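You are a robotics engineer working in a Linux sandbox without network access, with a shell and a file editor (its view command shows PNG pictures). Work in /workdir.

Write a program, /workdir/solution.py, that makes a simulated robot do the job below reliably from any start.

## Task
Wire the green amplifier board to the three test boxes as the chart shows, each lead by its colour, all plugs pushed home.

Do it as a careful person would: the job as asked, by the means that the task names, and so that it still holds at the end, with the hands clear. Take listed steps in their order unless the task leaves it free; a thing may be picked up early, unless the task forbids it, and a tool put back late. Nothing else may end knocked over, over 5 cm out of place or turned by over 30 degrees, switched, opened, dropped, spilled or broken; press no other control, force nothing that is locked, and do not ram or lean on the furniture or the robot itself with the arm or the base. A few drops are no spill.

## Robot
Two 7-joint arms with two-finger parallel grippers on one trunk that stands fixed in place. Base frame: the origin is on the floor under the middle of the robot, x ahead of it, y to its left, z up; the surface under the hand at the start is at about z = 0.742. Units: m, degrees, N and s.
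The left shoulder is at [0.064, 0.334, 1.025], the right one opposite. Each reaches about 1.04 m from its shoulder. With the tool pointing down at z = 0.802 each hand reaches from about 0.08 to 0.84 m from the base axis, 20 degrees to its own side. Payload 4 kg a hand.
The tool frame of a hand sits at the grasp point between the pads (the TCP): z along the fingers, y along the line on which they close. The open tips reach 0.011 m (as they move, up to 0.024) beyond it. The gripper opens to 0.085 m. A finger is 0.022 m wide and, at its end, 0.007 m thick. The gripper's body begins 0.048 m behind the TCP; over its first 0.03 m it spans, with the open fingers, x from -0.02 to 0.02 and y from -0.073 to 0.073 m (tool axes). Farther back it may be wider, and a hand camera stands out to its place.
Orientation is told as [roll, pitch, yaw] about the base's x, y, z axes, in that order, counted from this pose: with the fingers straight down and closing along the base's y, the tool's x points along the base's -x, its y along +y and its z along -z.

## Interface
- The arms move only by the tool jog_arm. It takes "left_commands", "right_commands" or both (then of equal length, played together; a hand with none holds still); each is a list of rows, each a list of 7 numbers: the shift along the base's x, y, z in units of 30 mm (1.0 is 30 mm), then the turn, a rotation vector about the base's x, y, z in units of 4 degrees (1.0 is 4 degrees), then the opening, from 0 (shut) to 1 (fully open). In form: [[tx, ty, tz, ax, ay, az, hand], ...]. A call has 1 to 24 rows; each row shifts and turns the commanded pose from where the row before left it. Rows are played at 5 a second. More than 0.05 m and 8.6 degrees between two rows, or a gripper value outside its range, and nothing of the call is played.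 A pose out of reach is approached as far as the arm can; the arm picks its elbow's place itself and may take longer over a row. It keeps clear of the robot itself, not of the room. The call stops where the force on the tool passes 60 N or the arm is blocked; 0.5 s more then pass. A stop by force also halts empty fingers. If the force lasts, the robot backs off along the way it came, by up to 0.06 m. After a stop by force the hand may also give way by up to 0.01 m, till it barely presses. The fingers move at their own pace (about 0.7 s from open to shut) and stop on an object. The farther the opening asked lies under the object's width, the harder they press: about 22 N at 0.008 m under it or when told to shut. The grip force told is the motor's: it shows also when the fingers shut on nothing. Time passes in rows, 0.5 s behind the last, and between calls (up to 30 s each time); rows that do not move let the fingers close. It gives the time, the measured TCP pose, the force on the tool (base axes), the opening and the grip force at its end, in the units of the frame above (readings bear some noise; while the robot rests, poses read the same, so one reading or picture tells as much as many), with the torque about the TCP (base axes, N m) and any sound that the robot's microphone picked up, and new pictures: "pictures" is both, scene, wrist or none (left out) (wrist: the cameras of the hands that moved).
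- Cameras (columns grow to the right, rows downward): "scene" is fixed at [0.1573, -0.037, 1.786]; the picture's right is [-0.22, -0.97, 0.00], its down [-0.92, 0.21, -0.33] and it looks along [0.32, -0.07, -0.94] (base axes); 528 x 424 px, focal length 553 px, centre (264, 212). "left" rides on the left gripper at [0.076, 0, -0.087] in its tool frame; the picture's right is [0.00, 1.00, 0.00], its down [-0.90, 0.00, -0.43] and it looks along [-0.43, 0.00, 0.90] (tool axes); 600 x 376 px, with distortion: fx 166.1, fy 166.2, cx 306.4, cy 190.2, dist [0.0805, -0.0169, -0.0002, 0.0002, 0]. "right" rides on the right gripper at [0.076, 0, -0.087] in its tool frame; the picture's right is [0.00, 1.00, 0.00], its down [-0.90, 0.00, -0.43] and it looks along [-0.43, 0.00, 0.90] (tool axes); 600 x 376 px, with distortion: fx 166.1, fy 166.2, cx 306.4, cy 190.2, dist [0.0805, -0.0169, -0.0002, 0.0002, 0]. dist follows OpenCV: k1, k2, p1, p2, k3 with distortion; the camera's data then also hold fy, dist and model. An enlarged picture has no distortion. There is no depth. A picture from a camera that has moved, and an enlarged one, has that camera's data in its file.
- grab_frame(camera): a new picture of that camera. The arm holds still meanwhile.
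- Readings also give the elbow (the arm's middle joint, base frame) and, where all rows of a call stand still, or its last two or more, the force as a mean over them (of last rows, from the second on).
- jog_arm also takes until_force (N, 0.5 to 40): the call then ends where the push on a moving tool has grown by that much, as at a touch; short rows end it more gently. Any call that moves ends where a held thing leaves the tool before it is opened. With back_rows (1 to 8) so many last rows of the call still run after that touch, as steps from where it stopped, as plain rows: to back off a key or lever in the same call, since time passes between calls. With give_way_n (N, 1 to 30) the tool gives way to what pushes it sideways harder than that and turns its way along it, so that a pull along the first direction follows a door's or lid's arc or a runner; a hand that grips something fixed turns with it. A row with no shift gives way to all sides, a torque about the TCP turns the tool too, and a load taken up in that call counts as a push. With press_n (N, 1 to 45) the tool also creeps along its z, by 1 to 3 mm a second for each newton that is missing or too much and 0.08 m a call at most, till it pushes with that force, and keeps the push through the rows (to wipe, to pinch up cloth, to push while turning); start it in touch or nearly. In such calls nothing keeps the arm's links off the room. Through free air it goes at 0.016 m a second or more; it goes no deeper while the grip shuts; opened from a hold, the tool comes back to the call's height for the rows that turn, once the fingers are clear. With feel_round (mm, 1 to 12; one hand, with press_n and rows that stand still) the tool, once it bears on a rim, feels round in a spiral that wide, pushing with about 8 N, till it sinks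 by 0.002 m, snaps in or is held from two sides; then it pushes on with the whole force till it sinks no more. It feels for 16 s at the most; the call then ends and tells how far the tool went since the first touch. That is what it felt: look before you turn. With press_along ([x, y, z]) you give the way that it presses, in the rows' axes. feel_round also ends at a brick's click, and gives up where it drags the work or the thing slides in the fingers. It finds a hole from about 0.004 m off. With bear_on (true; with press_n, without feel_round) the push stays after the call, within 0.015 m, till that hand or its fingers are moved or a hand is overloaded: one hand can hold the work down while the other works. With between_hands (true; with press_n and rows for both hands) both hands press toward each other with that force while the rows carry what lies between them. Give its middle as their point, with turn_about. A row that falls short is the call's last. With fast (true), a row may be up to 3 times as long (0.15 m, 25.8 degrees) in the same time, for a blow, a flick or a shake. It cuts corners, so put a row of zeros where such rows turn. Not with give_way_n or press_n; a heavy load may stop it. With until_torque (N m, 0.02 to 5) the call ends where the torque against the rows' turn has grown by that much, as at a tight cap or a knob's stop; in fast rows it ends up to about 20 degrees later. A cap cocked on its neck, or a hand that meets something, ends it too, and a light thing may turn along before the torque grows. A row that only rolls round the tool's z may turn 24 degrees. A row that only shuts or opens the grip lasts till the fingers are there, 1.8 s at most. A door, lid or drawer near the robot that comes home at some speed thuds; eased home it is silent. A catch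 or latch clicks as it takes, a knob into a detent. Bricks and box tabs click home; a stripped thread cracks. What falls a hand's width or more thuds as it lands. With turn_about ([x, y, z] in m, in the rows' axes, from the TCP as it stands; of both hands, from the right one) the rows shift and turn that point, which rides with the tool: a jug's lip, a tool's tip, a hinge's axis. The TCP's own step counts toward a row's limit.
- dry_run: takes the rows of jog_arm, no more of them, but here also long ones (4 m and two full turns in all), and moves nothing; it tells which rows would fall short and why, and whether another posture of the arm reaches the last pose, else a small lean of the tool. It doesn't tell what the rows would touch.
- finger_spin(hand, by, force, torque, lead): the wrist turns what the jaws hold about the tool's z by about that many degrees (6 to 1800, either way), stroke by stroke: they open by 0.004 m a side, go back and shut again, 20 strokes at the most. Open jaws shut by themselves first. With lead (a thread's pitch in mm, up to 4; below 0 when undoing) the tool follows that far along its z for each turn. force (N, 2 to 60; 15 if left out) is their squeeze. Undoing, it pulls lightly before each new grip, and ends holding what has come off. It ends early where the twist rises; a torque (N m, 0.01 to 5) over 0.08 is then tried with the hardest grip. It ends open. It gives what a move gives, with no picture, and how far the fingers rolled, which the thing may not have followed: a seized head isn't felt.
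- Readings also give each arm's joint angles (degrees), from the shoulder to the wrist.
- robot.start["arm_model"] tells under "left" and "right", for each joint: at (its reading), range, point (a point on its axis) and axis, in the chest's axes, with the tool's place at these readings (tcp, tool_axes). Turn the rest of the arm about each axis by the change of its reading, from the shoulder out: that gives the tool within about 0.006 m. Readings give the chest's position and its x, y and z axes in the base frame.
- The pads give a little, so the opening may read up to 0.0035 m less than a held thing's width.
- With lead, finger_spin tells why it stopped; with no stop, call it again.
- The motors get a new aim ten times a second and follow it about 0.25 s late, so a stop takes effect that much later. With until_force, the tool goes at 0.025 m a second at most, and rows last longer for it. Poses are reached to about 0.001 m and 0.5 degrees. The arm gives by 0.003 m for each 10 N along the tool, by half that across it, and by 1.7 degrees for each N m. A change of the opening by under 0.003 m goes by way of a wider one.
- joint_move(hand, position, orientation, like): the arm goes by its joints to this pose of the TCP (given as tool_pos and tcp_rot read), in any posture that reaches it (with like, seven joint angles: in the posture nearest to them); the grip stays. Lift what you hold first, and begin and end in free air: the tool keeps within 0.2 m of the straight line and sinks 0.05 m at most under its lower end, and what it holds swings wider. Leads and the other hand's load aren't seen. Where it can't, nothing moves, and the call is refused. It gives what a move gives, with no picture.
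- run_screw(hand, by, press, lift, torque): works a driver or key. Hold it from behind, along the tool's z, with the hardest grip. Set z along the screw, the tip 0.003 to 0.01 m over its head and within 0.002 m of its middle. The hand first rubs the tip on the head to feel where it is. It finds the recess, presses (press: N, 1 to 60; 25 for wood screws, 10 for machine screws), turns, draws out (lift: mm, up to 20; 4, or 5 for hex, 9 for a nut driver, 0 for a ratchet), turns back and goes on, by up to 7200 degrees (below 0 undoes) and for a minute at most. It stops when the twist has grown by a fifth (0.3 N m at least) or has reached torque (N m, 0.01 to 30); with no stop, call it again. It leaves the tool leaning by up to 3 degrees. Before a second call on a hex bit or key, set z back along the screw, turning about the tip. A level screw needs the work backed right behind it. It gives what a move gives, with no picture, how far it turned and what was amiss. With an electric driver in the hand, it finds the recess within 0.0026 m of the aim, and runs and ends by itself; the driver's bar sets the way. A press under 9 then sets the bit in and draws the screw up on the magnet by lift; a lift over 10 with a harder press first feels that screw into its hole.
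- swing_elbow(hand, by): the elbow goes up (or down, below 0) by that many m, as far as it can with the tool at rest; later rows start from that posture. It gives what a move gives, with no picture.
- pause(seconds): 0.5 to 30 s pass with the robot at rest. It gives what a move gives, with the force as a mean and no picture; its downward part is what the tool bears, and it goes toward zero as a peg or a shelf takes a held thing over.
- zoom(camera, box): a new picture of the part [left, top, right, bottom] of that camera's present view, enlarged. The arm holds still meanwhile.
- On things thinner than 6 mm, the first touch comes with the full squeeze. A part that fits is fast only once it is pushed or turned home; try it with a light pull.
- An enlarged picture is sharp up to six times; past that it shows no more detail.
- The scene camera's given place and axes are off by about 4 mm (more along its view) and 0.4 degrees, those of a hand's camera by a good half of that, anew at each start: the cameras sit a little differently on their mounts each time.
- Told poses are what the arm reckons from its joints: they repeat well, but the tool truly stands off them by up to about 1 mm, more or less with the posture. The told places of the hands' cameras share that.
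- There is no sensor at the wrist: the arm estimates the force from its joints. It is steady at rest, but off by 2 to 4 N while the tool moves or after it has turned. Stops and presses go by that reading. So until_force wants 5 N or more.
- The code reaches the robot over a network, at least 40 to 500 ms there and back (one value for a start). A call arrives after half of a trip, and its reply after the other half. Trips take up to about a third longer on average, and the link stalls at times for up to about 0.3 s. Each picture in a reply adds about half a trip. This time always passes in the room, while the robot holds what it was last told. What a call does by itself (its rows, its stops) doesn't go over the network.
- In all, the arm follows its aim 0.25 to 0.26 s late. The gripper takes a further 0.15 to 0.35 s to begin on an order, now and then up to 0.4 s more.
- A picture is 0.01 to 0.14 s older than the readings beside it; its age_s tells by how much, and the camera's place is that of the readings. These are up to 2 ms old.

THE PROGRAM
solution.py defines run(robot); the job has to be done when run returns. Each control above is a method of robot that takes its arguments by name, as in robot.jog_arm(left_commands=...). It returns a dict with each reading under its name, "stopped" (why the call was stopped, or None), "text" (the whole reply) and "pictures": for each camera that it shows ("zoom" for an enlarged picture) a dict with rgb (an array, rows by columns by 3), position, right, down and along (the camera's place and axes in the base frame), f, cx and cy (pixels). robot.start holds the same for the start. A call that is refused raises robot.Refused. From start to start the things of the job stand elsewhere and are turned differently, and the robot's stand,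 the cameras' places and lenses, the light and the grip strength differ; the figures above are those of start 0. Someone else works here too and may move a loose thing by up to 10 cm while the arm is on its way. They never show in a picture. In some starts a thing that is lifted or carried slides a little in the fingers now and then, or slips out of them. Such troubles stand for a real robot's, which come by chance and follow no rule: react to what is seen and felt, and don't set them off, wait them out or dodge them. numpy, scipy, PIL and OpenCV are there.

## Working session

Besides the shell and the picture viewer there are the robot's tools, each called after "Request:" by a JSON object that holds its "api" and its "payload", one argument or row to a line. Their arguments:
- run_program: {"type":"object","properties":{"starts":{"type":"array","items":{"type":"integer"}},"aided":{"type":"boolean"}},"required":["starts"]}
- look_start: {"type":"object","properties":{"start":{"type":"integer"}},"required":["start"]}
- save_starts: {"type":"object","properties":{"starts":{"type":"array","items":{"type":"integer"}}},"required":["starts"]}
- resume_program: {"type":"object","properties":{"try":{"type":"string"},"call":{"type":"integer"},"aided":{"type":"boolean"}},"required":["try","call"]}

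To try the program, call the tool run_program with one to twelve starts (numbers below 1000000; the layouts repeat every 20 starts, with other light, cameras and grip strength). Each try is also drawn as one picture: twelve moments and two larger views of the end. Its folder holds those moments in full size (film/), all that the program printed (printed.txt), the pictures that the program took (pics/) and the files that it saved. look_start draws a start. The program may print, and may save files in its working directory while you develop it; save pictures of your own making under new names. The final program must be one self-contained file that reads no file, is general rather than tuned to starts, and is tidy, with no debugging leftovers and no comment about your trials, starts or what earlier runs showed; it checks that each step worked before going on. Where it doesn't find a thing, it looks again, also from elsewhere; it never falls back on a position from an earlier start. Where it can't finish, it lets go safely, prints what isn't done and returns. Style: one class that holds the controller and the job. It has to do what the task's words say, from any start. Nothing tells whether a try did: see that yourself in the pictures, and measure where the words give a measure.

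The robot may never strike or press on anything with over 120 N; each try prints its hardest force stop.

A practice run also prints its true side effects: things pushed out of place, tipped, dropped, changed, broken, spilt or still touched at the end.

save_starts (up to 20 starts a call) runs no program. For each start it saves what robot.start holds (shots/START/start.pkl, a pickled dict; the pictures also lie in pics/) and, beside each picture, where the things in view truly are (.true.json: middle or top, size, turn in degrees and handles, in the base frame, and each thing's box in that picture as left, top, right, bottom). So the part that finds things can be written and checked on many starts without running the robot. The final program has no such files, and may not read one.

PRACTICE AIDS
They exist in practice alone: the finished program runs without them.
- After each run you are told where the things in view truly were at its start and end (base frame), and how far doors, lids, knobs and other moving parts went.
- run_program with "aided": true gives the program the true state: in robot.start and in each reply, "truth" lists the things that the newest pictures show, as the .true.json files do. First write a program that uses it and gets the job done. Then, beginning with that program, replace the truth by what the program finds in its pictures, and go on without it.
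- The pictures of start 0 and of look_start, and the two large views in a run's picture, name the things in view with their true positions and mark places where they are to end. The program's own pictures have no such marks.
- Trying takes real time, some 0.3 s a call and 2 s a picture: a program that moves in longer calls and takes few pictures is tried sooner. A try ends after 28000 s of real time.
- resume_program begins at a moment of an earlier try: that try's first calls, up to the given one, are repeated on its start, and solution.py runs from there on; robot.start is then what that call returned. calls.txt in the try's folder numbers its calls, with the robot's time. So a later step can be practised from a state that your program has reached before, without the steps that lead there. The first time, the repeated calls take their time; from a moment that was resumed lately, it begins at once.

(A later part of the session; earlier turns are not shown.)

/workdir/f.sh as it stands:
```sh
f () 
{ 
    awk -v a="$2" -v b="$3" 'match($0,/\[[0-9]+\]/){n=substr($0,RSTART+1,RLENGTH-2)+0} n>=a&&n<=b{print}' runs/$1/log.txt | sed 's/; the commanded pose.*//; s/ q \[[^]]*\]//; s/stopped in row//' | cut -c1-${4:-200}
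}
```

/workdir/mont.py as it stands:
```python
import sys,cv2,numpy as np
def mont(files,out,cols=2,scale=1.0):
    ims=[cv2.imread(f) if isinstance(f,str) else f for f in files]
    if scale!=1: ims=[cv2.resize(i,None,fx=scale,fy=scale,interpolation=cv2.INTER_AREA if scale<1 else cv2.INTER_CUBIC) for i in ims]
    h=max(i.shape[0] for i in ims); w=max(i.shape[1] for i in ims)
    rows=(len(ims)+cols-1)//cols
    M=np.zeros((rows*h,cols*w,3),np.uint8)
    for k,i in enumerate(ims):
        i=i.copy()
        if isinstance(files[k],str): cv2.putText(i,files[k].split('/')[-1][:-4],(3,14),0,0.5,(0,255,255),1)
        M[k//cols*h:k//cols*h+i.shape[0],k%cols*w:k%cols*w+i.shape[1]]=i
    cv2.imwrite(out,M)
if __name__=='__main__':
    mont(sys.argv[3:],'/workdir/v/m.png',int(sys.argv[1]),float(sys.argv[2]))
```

Request:
{"api": "run_program", "payload": {
  "starts": [25,37,29,34],
  "aided": true
}}

```text
start 25: the program ran to its end; ended at 1752 s after 841 calls; force stops 0; side effects: rig black lead b is still touched; picture: runs/022_start25/film.png
truly, at the start (base frame, m): red test lead middle [0.465, -0.31, 0.749]; red plug middle [0.402, -0.235, 0.747], turned -142.0 degrees; red plug middle [0.39, -0.26, 0.747], turned -121.0 degrees; black test lead middle [0.52, 0.203, 0.744]; black plug middle [0.424, 0.216, 0.747], turned 93.0 degrees; black plug middle [0.426, 0.18, 0.747], turned 93.0 degrees; yellow test lead middle [0.492, -0.391, 0.747]; yellow plug middle [0.408, -0.34, 0.748], turned -128.0 degrees; yellow plug middle [0.411, -0.364, 0.749], turned -96.0 degrees; green test lead middle [0.496, 0.025, 0.744]; green plug middle [0.416, 0.078, 0.748], turned 68.0 degrees; green plug middle [0.402, 0.044, 0.748], turned 68.0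 degrees; blue test lead middle [0.706, 0.198, 0.744]; blue plug middle [0.61, 0.192, 0.747], turned 104.0 degrees; blue plug middle [0.619, 0.157, 0.747], turned 104.0 degrees; white test lead middle [0.687, -0.431, 0.744]
truly, at the end (base frame, m): red test lead middle [0.618, 0.035, 0.825]; red plug middle [0.667, 0.109, 0.809], turned -119.0 degrees; red plug middle [0.544, -0.012, 0.789], turned 26.0 degrees; black test lead middle [0.516, 0.15, 1.093]; black plug middle [0.534, 0.2, 0.952], turned 81.0 degrees; black plug middle [0.511, 0.077, 1.153], turned 68.0 degrees; yellow test lead middle [0.561, -0.042, 0.817]; yellow plug middle [0.62, -0.051, 0.809], turned -68.0 degrees; yellow plug middle [0.543, 0.026, 0.789], turned 11.0 degrees; green test lead middle [0.622, -0.076, 0.828]; green plug middle [0.62, -0.089, 0.809], turned 80.0 degrees; green plug middle [0.545, -0.05, 0.789], turned 108.0 degrees; blue test lead middle [0.6, -0.113, 0.807]; blue plug middle [0.622, -0.144, 0.809], turned 92.0 degrees; blue plug middle [0.547, -0.088, 0.789], turned 106.0 degrees; white test lead middle [0.612, -0.174, 0.827]
red True 625.4; yellow True 811.0; green True 1045.5; blue True 1237.3; white False 1635.8; capped

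start 37: the program ran to its end; ended at 1779 s after 743 calls; force stops 0; side effects: rig black lead a is still touched; rig black lead b is still touched; picture: runs/022_start37/film.png
truly, at the start (base frame, m): red test lead middle [0.575, -0.265, 0.744]; red plug middle [0.483, -0.247, 0.747], turned 84.0 degrees; red plug middle [0.48, -0.282, 0.747], turned 84.0 degrees; black test lead middle [0.588, 0.203, 0.749]; black plug middle [0.525, 0.276, 0.747], turned -142.0 degrees; black plug middle [0.511, 0.25, 0.748], turned -115.0 degrees; yellow test lead middle [0.694, -0.277, 0.744]; yellow plug middle [0.6, -0.301, 0.747], turned 115.0 degrees; yellow plug middle [0.616, -0.333, 0.747], turned 115.0 degrees; green test lead middle [0.759, 0.149, 0.744]; green plug middle [0.664, 0.132, 0.747], turned 111.0 degrees; green plug middle [0.677, 0.098, 0.747], turned 111.0 degrees; blue test lead middle [0.636, 0.211, 0.746]; blue plug middle [0.55, 0.199, 0.748], turned 114.0 degrees; blue plug middle [0.541, 0.18, 0.747], turned 105.0 degrees; white test lead middle [0.603, -0.385, 0.744]
truly, at the end (base frame, m): red test lead middle [0.648, 0.031, 0.824]; red plug middle [0.596, -0.014, 0.789], turned -172.0 degrees; red plug middle [0.67, 0.041, 0.809], turned 4.0 degrees; black test lead middle [0.653, -0.194, 0.887]; black plug middle [0.594, -0.128, 0.844], turned -67.0 degrees; black plug middle [0.674, -0.277, 0.893], turned -119.0 degrees; yellow test lead middle [0.664, 0.002, 0.823]; yellow plug middle [0.67, -0.051, 0.809], turned 143.0 degrees; yellow plug middle [0.597, 0.024, 0.789], turned 168.0 degrees; green test lead middle [0.648, -0.027, 0.85]; green plug middle [0.595, -0.052, 0.789], turned 87.0 degrees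; green plug middle [0.67, -0.089, 0.809], turned 83.0 degrees; blue test lead middle [0.566, 0.246, 0.747]; blue plug middle [0.48, 0.217, 0.748], turned -79.0 degrees; blue plug middle [0.5, 0.18, 0.748], turned -39.0 degrees; white test lead middle [0.649, -0.132, 0.86]
red True 504.4; yellow True 684.9; green True 901.0; blue False 1371.1; white True 1606.9; capped

start 29: the program ran to its end; ended at 1389 s after 634 calls; force stops 0; side effects: none; picture: runs/022_start29/film.png
truly, at the start (base frame, m): red test lead middle [0.544, -0.23, 0.744]; red plug middle [0.448, -0.217, 0.747], turned 93.0 degrees; red plug middle [0.45, -0.253, 0.747], turned 93.0 degrees; black test lead middle [0.579, 0.337, 0.744]; black plug middle [0.489, 0.303, 0.747], turned 121.0 degrees; black plug middle [0.508, 0.272, 0.747], turned 121.0 degrees; yellow test lead middle [0.68, -0.342, 0.745]; yellow plug middle [0.593, -0.297, 0.747], turned 74.0 degrees; yellow plug middle [0.594, -0.316, 0.748], turned 56.0 degrees; green test lead middle [0.479, 0.094, 0.744]; green plug middle [0.392, 0.135, 0.747], turned 75.0 degrees; green plug middle [0.383, 0.101, 0.747], turned 75.0 degrees; blue test lead middle [0.566, 0.093, 0.745]; blue plug middle [0.484, 0.139, 0.747], turned 65.0 degrees; blue plug middle [0.469, 0.106, 0.747], turned 65.0 degrees; white test lead middle [0.617, -0.382, 0.747]
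truly, at the end (base frame, m): red test lead middle [0.565, 0.051, 0.817]; red plug middle [0.547, -0.01, 0.789], turned 177.0 degrees; red plug middle [0.62, 0.041, 0.809], turned 162.0 degrees; black test lead middle [0.611, -0.052, 0.834]; black plug middle [0.62, 0.003, 0.809], turned 69.0 degrees; black plug middle [0.544, -0.123, 0.789], turned 108.0 degrees; yellow test lead middle [0.601, -0.022, 0.822]; yellow plug middle [0.62, -0.051, 0.809], turned 132.0 degrees; yellow plug middle [0.548, 0.028, 0.789], turned 147.0 degrees; green test lead middle [0.618, -0.05, 0.845]; green plug middle [0.546, -0.048, 0.789], turned 54.0 degrees; green plug middle [0.62, -0.089, 0.809], turned 78.0 degrees; blue test lead middle [0.572, -0.132, 0.816]; blue plug middle [0.62, -0.149, 0.809], turned 149.0 degrees; blue plug middle [0.545, -0.086, 0.789], turned 17.0 degrees; white test lead middle [0.606, -0.185, 0.822]
red True 230.8; yellow True 497.3; green True 739.0; blue True 995.8; white True 1194.4; black True 1388.5; All six leads are plugged in.

start 34: the program ran to its end; ended at 1302 s after 556 calls; force stops 0; side effects: none; picture: runs/022_start34/film.png
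truly, at the start (base frame, m): red test lead middle [0.617, -0.279, 0.749]; red plug middle [0.522, -0.26, 0.747], turned 91.0 degrees; red plug middle [0.523, -0.296, 0.747], turned 91.0 degrees; black test lead middle [0.742, 0.268, 0.744]; black plug middle [0.648, 0.291, 0.747], turned 87.0 degrees; black plug middle [0.646, 0.255, 0.747], turned 87.0 degrees; yellow test lead middle [0.69, -0.251, 0.744]; yellow plug middle [0.601, -0.288, 0.747], turned 123.0 degrees; yellow plug middle [0.621, -0.318, 0.747], turned 123.0 degrees; green test lead middle [0.628, 0.151, 0.744]; green plug middle [0.531, 0.145, 0.747], turned 108.0 degrees; green plug middle [0.542, 0.111, 0.747], turned 108.0 degrees; blue test lead middle [0.718, 0.201, 0.744]; blue plug middle [0.623, 0.217, 0.747], turned 91.0 degrees; blue plug middle [0.624, 0.181, 0.747], turned 91.0 degrees; white test lead middle [0.612, -0.37, 0.744]
truly, at the end (base frame, m): red test lead middle [0.676, 0.049, 0.815]; red plug middle [0.65, -0.013, 0.789], turned -163.0 degrees; red plug middle [0.72, 0.041, 0.809], turned 123.0 degrees; black test lead middle [0.713, -0.054, 0.838]; black plug middle [0.72, 0.003, 0.809], turned 53.0 degrees; black plug middle [0.65, -0.127, 0.789], turned 98.0 degrees; yellow test lead middle [0.722, 0.005, 0.826]; yellow plug middle [0.65, 0.025, 0.789], turned -177.0 degrees; yellow plug middle [0.72, -0.051, 0.809], turned 166.0 degrees; green test lead middle [0.719, -0.058, 0.827]; green plug middle [0.72, -0.089, 0.809], turned 89.0 degrees; green plug middle [0.65, -0.051, 0.789], turned 116.0 degrees; blue test lead middle [0.721, -0.103, 0.829]; blue plug middle [0.72, -0.145, 0.809], turned 78.0 degrees; blue plug middle [0.65, -0.089, 0.789], turned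 114.0 degrees; white test lead middle [0.702, -0.13, 0.858]
red True 270.3; yellow True 465.9; green True 663.9; blue True 850.6; white True 1062.3; black True 1302.3; All six leads are plugged in.
```

```bash
cd /workdir; for s in 25 37 29 34; do echo "== $s"; grep -E "STEP|roll|stands|HEARD.*thud" runs/022_start$s/log.txt | sed 's/NOTE //; s/{.*//' | awk '{printf "%s | ", $0} END{print ""}' | sed 's/STEP //g' | cut -c1-3500; done
```

```text
== 25
[48] red pick True  | [63] red take True  | [67] red let go True  | [84] red take True  | [84] roll 0 |   [100] pic p031_red_stands_proud left | [100] stands 0.4701 [-0.     -0.0002 -0.0002] | [104] red board True  | [104] roll 35 | [141] red box False  | [141] roll 15 | [177] red box False  | [177] roll 45 | [213] red box False  | [213] roll 35 | [249] red box False  | [249] roll 15 | [271] red box False  |    HEARD thud | [279] red unplug True  | [292] red take True  | [292] roll 0 |   [305] pic p069_red_stands_proud left | [305] stands 0.4939 [-0.     -0.0005 -0.0006] | [309] red board True  | [309] roll 45 | [311] red box False  | [311] roll 35 |   [335] pic p073_red_stands_proud right | [335] stands 0.4643 [ 0.0003  0.0001 -0.0016] | [339] red box True  | [359] yellow pick True  | [373] yellow take True  | [377] yellow let go True  | [394] yellow take True  | [394] roll 0 |   [408] pic p092_yel_stands_proud left | [408] stands 0.4301 [ 0.     -0.0001 -0.0003] | [412] yellow board True  | [412] roll 35 |   [424] pic p095_yel_stands_proud right | [424] stands 0.4388 [ 0.0006  0.0001 -0.001 ] | [428] yellow box True  | [439] green pick True  | [455] green take False  | [473] green take True  | [479] green let go True  | [494] green take True  | [494] roll 0 |   [506] pic p113_gre_stands_proud left | [506] stands 0.3227 [-0.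     -0.0003 -0.0004] | [510] green board True  | [510] roll 35 |   [522] pic p116_gre_stands_proud right | [522] stands 0.3804 [ 0.0005  0.     -0.0014] | [526] green box True  | [547] blue pick True  | [566] blue take True  | [572] blue let go True  | [585] blue take True  | [585] roll 0 |   [598] pic p133_blu_stands_proud left | [598] stands 0.4544 [-0.     -0.0003 -0.0003] | [602] blue board True  | [602] roll 35 |   [614] pic p136_blu_stands_proud right | [614] stands 0.3161 [ 0.0003 -0.     -0.0015] | [618] blue box True  | [629] white pick True  | [645] white take True  |    HEARD thud | [649] white let go True  | [666] white take True  | [666] roll 0 |   [682] pic p150_whi_stands_proud left | [682] stands 0.2668 [-0.0001 -0.0004 -0.0017] | [686] white board True  | [686] roll 35 |   [708] pic p153_whi_stands_proud right | [708] stands 0.2563 [ 0.0015 -0.0001  0.0101] | [709] white box False  | [709] roll 15 | [715] white box False  | [723] white unplug True  | [739] white take False  | [754] white take True  | [754] roll 0 |   [767] pic p168_whi_stands_proud left | [767] stands 0.2593 [-0.     -0.0001 -0.002 ] | [771] white board True  | [771] roll 45 |   [797] pic p172_whi_stands_proud right | [797] stands 0.2698 [0.0014 0.0001 0.0014] | [801] white box True  | [822] black pick True  | [837] black take True  | [841] black let go True  | 
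== 37
[46] red pick True  | [63] red take True  | [69] red let go True  | [80] red take False  |    HEARD thud, thud | [84] red take False  | [106] red pick True  | [115] red take False  | [136] red pick True  | [150] red take True  | [154] red let go True  | [167] red take True  | [167] roll 0 |   [184] pic p050_red_stands_proud left | [184] stands 0.5131 [-0.     -0.0001 -0.0009] | [188] red board True  | [188] roll 35 |   [202] pic p053_red_stands_proud right | [202] stands 0.3603 [ 0.0002  0.     -0.001 ] | [206] red box True  | [217] yellow pick True  | [231] yellow take True  | [235] yellow let go True  | [250] yellow take True  | [250] roll 0 |   [264] pic p064_yel_stands_proud left | [264] stands 0.4696 [-0.      0.0003 -0.0001] | [268] yellow board True  | [268] roll 35 |   [280] pic p067_yel_stands_proud right | [280] stands 0.4193 [-0.0003 -0.     -0.0012] | [284] yellow box True  | [295] green pick True  | [311] green take True  | [316] green let go True  | [331] green take True  | [331] roll 0 |   [344] pic p079_gre_stands_proud left | [344] stands 0.4960 [-0.     -0.0001  0.0001] | [348] green board True  | [348] roll 35 |   [368] pic p084_gre_stands_proud right | [368] stands 0.3980 [ 0.0003  0.     -0.0012] | [372] green box True  | [387] blue pick False  | [412] blue pick False  | [437] blue pick False  | [464] blue pick False  | [501] blue pick False  | [539] blue pick False  | [567] blue pick False  | [591] white pick True  | [607] white take True  | [611] white let go True  | [630] white take True  | [630] roll 0 |   [651] pic p175_whi_stands_proud left | [651] stands 0.2370 [-0.     -0.0002 -0.0019] | [655] white board True  | [655] roll 35 |   [668] pic p178_whi_stands_proud right | [668] stands 0.2286 [ 0.0002 -0.     -0.0023] | [672] white box True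  | [683] black pick True  | [697] black take True  |    HEARD thud | [701] black let go True  | [714] black take True  | [714] roll 0 | [743] black board False  | 
== 29
[48] red pick True  | [63] red take True  | [67] red let go True  | [80] red take True  | [80] roll 0 |   [93] pic p029_red_stands_proud left | [93] stands 0.4943 [ 0.      0.     -0.0002] | [97] red board True  | [97] roll 35 |   [109] pic p032_red_stands_proud right | [109] stands 0.4756 [ 0.0003  0.0001 -0.0017] | [113] red box True  | [129] yellow pick False  | [151] yellow pick True  | [165] yellow take True  |    HEARD thud | [169] yellow let go True  | [186] yellow take True  | [186] roll 0 |   [201] pic p054_yel_stands_proud left | [201] stands 0.3774 [ 0.     -0.0001  0.0021] | [202] yellow board False  | [202] roll -10 |   [221] pic p057_yel_stands_proud left | [221] stands 0.2661 [0.0001 0.0004 0.0007] | [225] yellow board True  | [225] roll 35 |   [237] pic p060_yel_stands_proud right | [237] stands 0.3884 [ 0.0001  0.     -0.0015] | [241] yellow box True  | [262] green pick True  | [276] green take True  | [280] green let go True  | [293] green take True  | [297] green let go True  | [313] green take True  | [313] roll 0 |   [327] pic p081_gre_stands_proud left | [327] stands 0.4564 [-0.     -0.0001 -0.0002] | [331] green board True  | [331] roll 35 |   [343] pic p084_gre_stands_proud right | [343] stands 0.4167 [ 0.0001  0.     -0.0016] | [347] green box True  | [358] blue pick True  | [372] blue take True  |    HEARD thud | [376] blue let go True  | [387] blue take False  | [405] blue take True  | [409] blue let go True  | [426] blue take True  | [426] roll 0 |   [441] pic p103_blu_stands_proud left | [441] stands 0.5037 [ 0.      0.     -0.0002] | [445] blue board True  | [445] roll 35 |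   [459] pic p107_blu_stands_proud right | [459] stands 0.4143 [-0.      0.     -0.0016] | [463] blue box True  | [483] white pick True  | [498] white take True  | [503] white let go True  | [518] white take True  | [518] roll 0 |   [533] pic p125_whi_stands_proud left | [533] stands 0.3121 [-0.     -0.0001 -0.0001] | [537] white board True  | [537] roll 28 |   [550] pic p128_whi_stands_proud right | [550] stands 0.2160 [ 0.0001 -0.      0.0013] | [554] white box True  | [565] black pick True  | [579] black take True  |    HEARD thud | [583] black let go True  | [596] black take True  | [596] roll 0 |   [609] pic p139_bla_stands_proud left | [609] stands 0.4982 [ 0.      0.     -0.0005] | [613] black board True  | [613] roll 0 |   [627] pic p143_bla_stands_proud right | [627] stands 0.2824 [-0.0001  0.0001 -0.0013] | [631] black box True  | 
== 34
[38] red pick True  | [53] red take True  | [57] red let go True  | [72] red take True  | [72] roll 0 |   [87] pic p025_red_stands_proud left | [87] stands 0.4371 [ 0.     -0.0002 -0.0005] | [91] red board True  | [91] roll 35 | [93] red box False  | [93] roll 15 |   [114] pic p028_red_stands_proud right | [114] stands 0.4047 [ 0.0003 -0.0001 -0.0014] | [118] red box True  | [138] yellow pick True  | [152] yellow take True  | [156] yellow let go True  | [170] yellow take True  | [170] roll 0 |   [186] pic p045_yel_stands_proud left | [186] stands 0.3480 [-0.      0.0003  0.0006] | [190] yellow board True  | [190] roll 35 |   [202] pic p048_yel_stands_proud right | [202] stands 0.3906 [ 0.0002  0.     -0.0015] | [206] yellow box True  | [217] green pick True  | [231] green take True  | [235] green let go True  | [248] green take True  | [248] roll 0 |   [263] pic p059_gre_stands_proud left | [263] stands 0.4493 [ 0.      0.0001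 -0.0003] | [267] green board True  | [267] roll 35 |   [279] pic p062_gre_stands_proud right | [279] stands 0.3898 [ 0.0004 -0.     -0.0016] | [283] green box True  | [294] blue pick True  | [308] blue take True  | [312] blue let go True  | [325] blue take True  | [325] roll 0 |   [342] pic p073_blu_stands_proud left | [342] stands 0.4779 [ 0.      0.     -0.0002] | [346] blue board True  | [346] roll 35 |   [358] pic p076_blu_stands_proud right | [358] stands 0.3458 [ 0.0002 -0.     -0.0015] | [362] blue box True  | [373] white pick True  | [390] white take True  | [396] white let go True  | [420] white take True  | [420] roll 0 |   [438] pic p092_whi_stands_proud left | [438] stands 0.2849 [ 0.      0.0001 -0.0018] | [442] white board True  | [442] roll 35 |   [454] pic p095_whi_stands_proud right | [454] stands 0.2237 [ 0.0003 -0.     -0.0017] | [458] white box True  | [469] black pick True  | [484] black take True  | [488] black let go True  | [501] black take True  | [505] black let go True  | [522] black take True  | [522] roll 0 |   [536] pic p111_bla_stands_proud left | [536] stands 0.4731 [ 0.      0.0001 -0.0002] | [540] black board True  | [540] roll 0 |   [552] pic p114_bla_stands_proud right | [552] stands 0.2970 [ 0.0007 -0.0004 -0.0018] | [556] black box True  | 
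```

```bash
cd /workdir; . ./f.sh; grep -E "calibration" runs/022_start25/log.txt; f 022_start25 104 145 210 | grep -v "pic p"
```

```text
NOTE [25] calibration [-0.8168  0.4077 -1.1679 -4.1319  0.6282 -1.2064 -1.4684  0.2514 -1.2173  2.6216 -1.4793  1.1339  1.2285  0.5444] 115 [0.2014 0.4855 1.609 ]
  [104] t222.7 jog_arm l [0.4602, 0.3808, 1.1003] [0.3, -14.7, 39.4] F [-2.0, 2.7, -1.8] gap 0.0239 
<< plug_in True cpu 2.0
NOTE [104] STEP red board True {'left': None, 'right': 'upright'}
>> plug_in [right red [box 0] 0] [104]
NOTE [104] roll 35
  [105] t224.4 jog_arm r [0.6204, -0.0436, 0.924] [4.5, -31.1, 75.2] F [2.3, -1.9, -0.1] gap 0.012 
  [106] t226.2 jog_arm r [0.6133, 0.0739, 0.9282] [-0.8, -47.3, 106.4] F [0.1, 0.2, -1.9] gap 0.012 
      truth [([0.611, 0.085, 0.911], 2, -90.0), ([0.549, -0.013, 0.789], 1, 23.0)]
NOTE [107] ring [0.2557 0.9108 0.    ] 0.4447
  [108] t227.8 jog_arm r [0.6216, 0.0371, 0.9049] [-0.9, -47.4, 103.5] F [1.8, 0.8, -1.7] gap 0.012 
  [109] t229.6 jog_arm r [0.6204, 0.0363, 0.8553] [-0.8, -47.2, 103.4] F [-1.8, -0.6, -0.4] gap 0.012 
      truth [([0.619, 0.048, 0.837], 2, -93.0), ([0.549, -0.013, 0.789], 1, 23.0)]
NOTE [110] ring [ 0.1932 -0.6466  0.    ] 0.2974
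NOTE [110] grip right 0.5855 [ 0.0009 -0.0005  0.0219] [-0.7723 -0.0136 -0.6351] 50.5680 0.0059 was [0.0008 0.0001 0.0211] [-0.7339 -0.0093 -0.6792]
  [111] t231.6 jog_arm r [0.6206, 0.0361, 0.8485] [-1.4, -50.4, 103.9] F [0.7, 0.4, -0.4] gap 0.012 
  [112] t232.5 jog_arm r [0.6294, 0.0354, 0.8481] [-1.3, -50.2, 103.9] F [0.7, 0.1, -1.0] gap 0.012 
  [113] t235.1 jog_arm r [0.63, 0.0352, 0.8429] [-1.4, -50.4, 104.0] F [0.1, -1.7, 3.6] gap 0.012 
  [114] t238.4 jog_arm r [0.635, 0.056, 0.8395] [-0.1, -50.3, 103.4] F [-7.5, -2.7, 2.1] gap 0.0125 
  [115] t241.7 jog_arm r [0.6068, 0.0158, 0.8447] [-1.4, -50.3, 103.9] F [1.1, -0.5, 0.2] gap 0.012 
  [116] t245.0 jog_arm r [0.6005, 0.0554, 0.8436] [-1.4, -50.3, 103.9] F [0.1, -0.6, 0.5] gap 0.012 
  [117] t248.3 jog_arm r [0.6409, 0.0161, 0.843] [-1.3, -50.3, 103.8] F [-1.5, 0.5, 1.3] gap 0.012 
  [118] t249.2 jog_arm r [0.6406, 0.0163, 0.8607] [-1.3, -50.2, 103.8] F [-0.8, 0.3, -0.4] gap 0.012 
  [119] t250.3 jog_arm r [0.6211, 0.0357, 0.8623] [-1.5, -50.2, 103.9] F [-0.6, -0.4, 0.1] gap 0.012 
  [120] t251.6 jog_arm r [0.6206, 0.0364, 0.8484] [-1.3, -50.3, 103.8] F [0.0, 0.3, 0.0] gap 0.012 
  [121] t254.1 jog_arm r [0.6207, 0.0351, 0.8429] [-1.5, -50.5, 104.1] F [-0.8, -1.9, 1.6] gap 0.012 STOP  7 (right hand): the force on the tool changed by as much as was asked
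NOTE [121] depth 0.0008
      truth [([0.619, 0.047, 0.826], 1, -98.0), ([0.549, -0.013, 0.79], 0, 23.0)]
NOTE [122] grip right 0.5464 [ 0.0012 -0.0005  0.0205] [-0.7638 -0.0071 -0.6454] 49.8056 0.0052 was [ 0.0009 -0.0005  0.0219] [-0.7723 -0.0136 -0.6351]
NOTE [122] missed by [ 0.0005 -0.0017  0.    ] [ 0.0004 -0.0014 -0.0001]
  [123] t256.2 jog_arm r [0.6206, 0.0361, 0.8475] [-1.5, -50.4, 104.1] F [-0.2, -1.0, -0.5] gap 0.012 
  [124] t257.3 jog_arm r [0.6211, 0.0327, 0.8482] [-1.5, -50.5, 104.1] F [-0.5, -1.3, -0.5] gap 0.012 
  [125] t259.6 jog_arm r [0.6212, 0.0326, 0.8429] [-1.6, -50.7, 104.3] F [0.5, 1.4, 2.3] gap 0.012 STOP  7 (right hand): the force on the tool changed by as much as was asked
NOTE [125] depth -0.0001
      truth [([0.619, 0.045, 0.826], 1, -98.0), ([0.549, -0.013, 0.79], 0, 23.0)]
NOTE [126] grip right 0.5481 [ 0.0012 -0.0001  0.0201] [-0.7714 -0.0048 -0.6363] 50.4793 0.0050 was [ 0.0014 -0.0005  0.0201] [-0.7638 -0.0071 -0.6454]
NOTE [126] missed by [ 0.0007 -0.004   0.    ] [ 0.0008 -0.0044  0.0001]
  [127] t261.9 jog_arm r [0.621, 0.0322, 0.8475] [-1.6, -50.6, 104.2] F [-0.9, -0.8, 1.0] gap 0.012 
  [128] t263.0 jog_arm r [0.6206, 0.037, 0.8479] [-1.6, -50.7, 104.3] F [0.6, 0.2, 0.4] gap 0.012 
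  [129] t265.1 jog_arm r [0.6205, 0.0368, 0.8425] [-1.9, -51.1, 104.6] F [-1.2, 0.1, 8.3] gap 0.012 
NOTE [129] depth 0.0003
      truth [([0.619, 0.049, 0.826], 2, -98.0), ([0.549, -0.013, 0.79], 0, 23.0)]
NOTE [130] grip right 0.5761 [ 0.0003 -0.0001  0.0223] [-0.7853 -0.0007 -0.6191] 51.7501 0.0055 was [ 0.0011 -0.0001  0.0205] [-0.7714 -0.0048 -0.6363]
NOTE [130] missed by [ 0.0004 -0.0007  0.    ] [-0.0001  0.0017 -0.0008]
  [131] t267.5 jog_arm r [0.6206, 0.037, 0.8427] [-1.8, -50.9, 104.5] F [0.2, 1.9, 4.2] gap 0.012 
  [132] t268.9 jog_arm r [0.6195, 0.0408, 0.8462] [-1.6, -50.6, 104.3] F [0.2, 1.1, -0.4] gap 0.012 
  [133] t270.9 jog_arm r [0.6196, 0.0404, 0.8431] [-1.6, -50.7, 104.3] F [0.8, -0.4, 1.3] gap 0.012 STOP  7 (right hand): the force on the tool changed by as much as was asked
NOTE [133] depth -0.0005
      truth [([0.618, 0.053, 0.826], 2, -98.0), ([0.549, -0.013, 0.79], 0, 23.0)]
NOTE [134] grip right 0.5613 [ 0.0007 -0.0003  0.0218] [-0.7939  0.0014 -0.6081] 52.5497 0.0055 was [ 0.0012 -0.0001  0.0199] [-0.7853 -0.0007 -0.6191]
NOTE [134] missed by [-0.0004  0.003   0.    ] [-0.0006  0.0039 -0.0003]
  [135] t273.1 jog_arm r [0.6195, 0.0402, 0.8474] [-1.7, -50.6, 104.3] F [1.8, -0.3, -0.3] gap 0.012 
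  [136] t274.1 jog_arm r [0.62, 0.0381, 0.8483] [-1.6, -50.7, 104.3] F [1.4, -0.7, 0.0] gap 0.012 
  [137] t276.3 jog_arm r [0.6197, 0.0378, 0.843] [-1.7, -50.7, 104.3] F [-1.9, 0.8, 2.0] gap 0.012 STOP  7 (right hand): the force on the tool changed by as much as was asked
NOTE [137] depth 0.0001
      truth [([0.618, 0.05, 0.826], 2, -98.0), ([0.549, -0.013, 0.79], 0, 23.0)]
NOTE [138] grip right 0.5568 [ 0.0004 -0.0001  0.0224] [-0.7903  0.0019 -0.6127] 52.2170 0.0057 was [ 0.0011 -0.0003  0.0208] [-0.7939  0.0014 -0.6081]
NOTE [138] missed by [-0.0003  0.0004  0.    ] [-0.0008  0.0022 -0.0006]
  [139] t278.3 jog_arm r [0.6196, 0.0377, 0.8473] [-1.6, -50.6, 104.3] F [-0.4, -0.3, 0.4] gap 0.012 
  [140] t279.3 jog_arm r [0.621, 0.0356, 0.8482] [-1.6, -50.7, 104.2] F [-1.9, -1.0, 0.8] gap 0.012 
  [141] t280.8 jog_arm r [0.6207, 0.0358, 0.8678] [-1.7, -50.6, 104.3] F [-1.5, 0.3, 0.8] gap 0.012 
<< plug_in False cpu 6.0
NOTE [141] STEP red box False {'left': None, 'right': 'upright'}
>> plug_in [right red [box 0] 1] [141]
NOTE [141] roll 15
  [142] t282.3 jog_arm r [0.6209, 0.0756, 0.9276] [0.3, -52.2, 85.1] F [-0.2, -1.0, -0.5] gap 0.012 
      truth [([0.623, 0.089, 0.91], 3, -119.0), ([0.549, -0.013, 0.79], 0, 23.0)]
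NOTE [143] ring [13.0459 16.9779  0.    ] 0.8813
  [144] t283.8 jog_arm r [0.6293, 0.0535, 0.9021] [0.4, -52.1, 82.9] F [-0.8, 0.2, 0.3] gap 0.012 
  [145] t285.6 jog_arm r [0.6292, 0.0534, 0.8545] [0.3, -52.1, 83.0] F [-1.6, -0.1, 1.1] gap 0.012 
```

View /workdir/runs/022_start25/film.png

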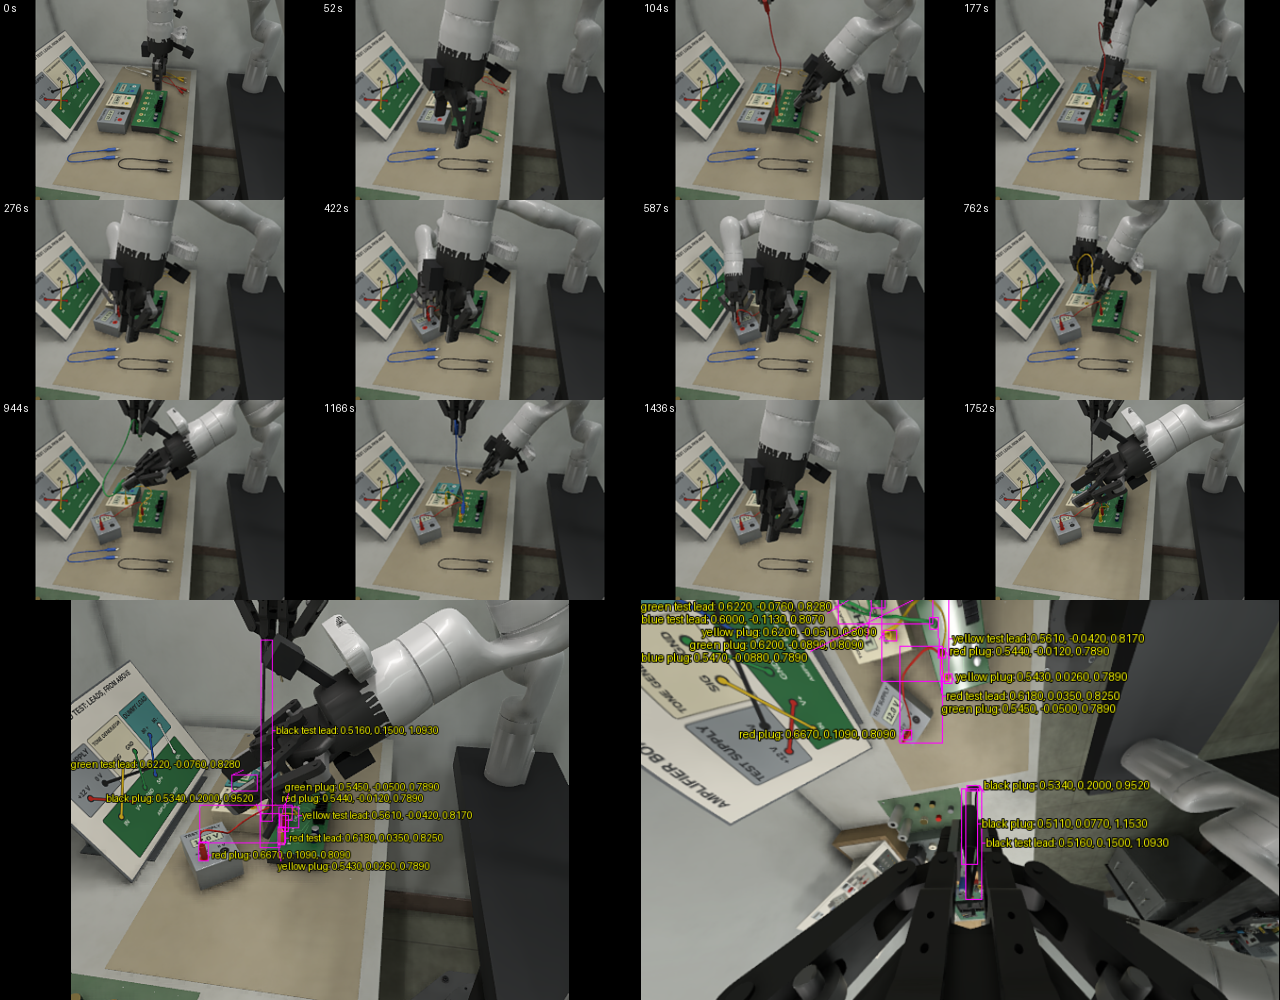

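```bash
cd /workdir; export OMP_NUM_THREADS=1; ls runs/022_start25/p03[2-5]*.png; python3 mont.py 2 1 runs/022_start25/p03[2-5]*.png; for s in 25 37 29 34; do echo "== $s"; grep -E "ring|>> plug_in" runs/022_start$s/log.txt | grep -v pic | awk '/>>/{printf "\n%s %s %s %s %s: ", $3,$4,$5,$6,$7; next}{printf "%s ", $NF}'; echo; done
```

```text
runs/022_start25/p032_red_aim.png
runs/022_start25/p033_red_aim.png
runs/022_start25/p034_red_enter.png
runs/022_start25/p035_red_enter.png
== 25

[left red [board 1] 0]: 0.9580 0.9439 
[right red [box 0] 0]: 0.4447 0.2974 
[right red [box 0] 1]: 0.8813 0.7159 
[right red [box 0] 2]: 0.8464 0.9126 
[right red [box 0] 3]: 0.8266 0.8766 
[right red [box 0] 4]: 0.8907 0.8915 
[left red [board 1] 0]: 0.9596 0.9450 
[right red [box 0] 5]: 
[right red [box 0] 6]: 0.8118 0.4547 
[left yellow [board 0] 0]: 0.9577 0.9295 
[right yellow [box 2] 0]: 0.8184 0.8905 
[left green [board 2] 0]: 0.8069 0.9271 
[right green [box 3] 0]: 0.6203 0.8921 
[left blue [board 3] 0]: 0.8858 0.8863 
[right blue [box 4] 0]: 0.5469 0.7769 
[left white [board 5] 0]: 0.9609 0.9376 
[right white [box 5] 0]: 0.6439 0.4988 
[right white [box 5] 1]: 0.8201 0.8259 
[left white [board 5] 0]: 0.9616 0.9388 
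[right white [box 5] 2]: 0.7453 0.7130 
== 37

[left red [board 1] 0]: 0.9369 0.8735 
[right red [box 0] 0]: 0.7884 0.6140 
[left yellow [board 0] 0]: 0.9385 0.8830 
[right yellow [box 2] 0]: 0.7779 0.7820 
[left green [board 2] 0]: 0.9279 0.8709 
[right green [box 3] 0]: 0.6435 0.8554 
[left white [board 5] 0]: 0.9391 0.8952 
[right white [box 5] 0]: 0.7022 0.7406 
[left black [board 4] 0]: 0.9314 0.8908 
== 29

[left red [board 1] 0]: 0.9455 0.9266 
[right red [box 0] 0]: 0.8317 0.4148 
[left yellow [board 0] 0]: 0.9421 0.8767 
[left yellow [board 0] 1]: 0.6894 0.8245 
[right yellow [box 2] 0]: 0.7639 0.6594 
[left green [board 2] 0]: 0.9460 0.8993 
[right green [box 3] 0]: 0.6119 0.8484 
[left blue [board 3] 0]: 0.9495 0.9120 
[right blue [box 4] 0]: 0.4087 0.8076 0.7550 
[left white [board 5] 0]: 0.9329 0.8880 
[right white [box 5] 0]: 0.7308 0.4847 
[left black [board 4] 0]: 0.9364 0.9111 
[right black [box 1] 0]: 0.4101 0.8529 0.8018 
== 34

[left red [board 1] 0]: 0.9628 0.9439 
[right red [box 0] 0]: 
[right red [box 0] 1]: 0.7435 0.8307 
[left yellow [board 0] 0]: 0.9493 0.9173 
[right yellow [box 2] 0]: 0.6701 0.7810 
[left green [board 2] 0]: 0.9563 0.9365 
[right green [box 3] 0]: 0.6182 0.7857 
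[left blue [board 3] 0]: 0.9566 0.9252 
[right blue [box 4] 0]: 0.4877 0.7722 
[left white [board 5] 0]: 0.9606 0.9388 
[right white [box 5] 0]: 0.7264 0.7744 
[left black [board 4] 0]: 0.9574 0.9299 
[right black [box 1] 0]: 0.7265 0.7048 
```

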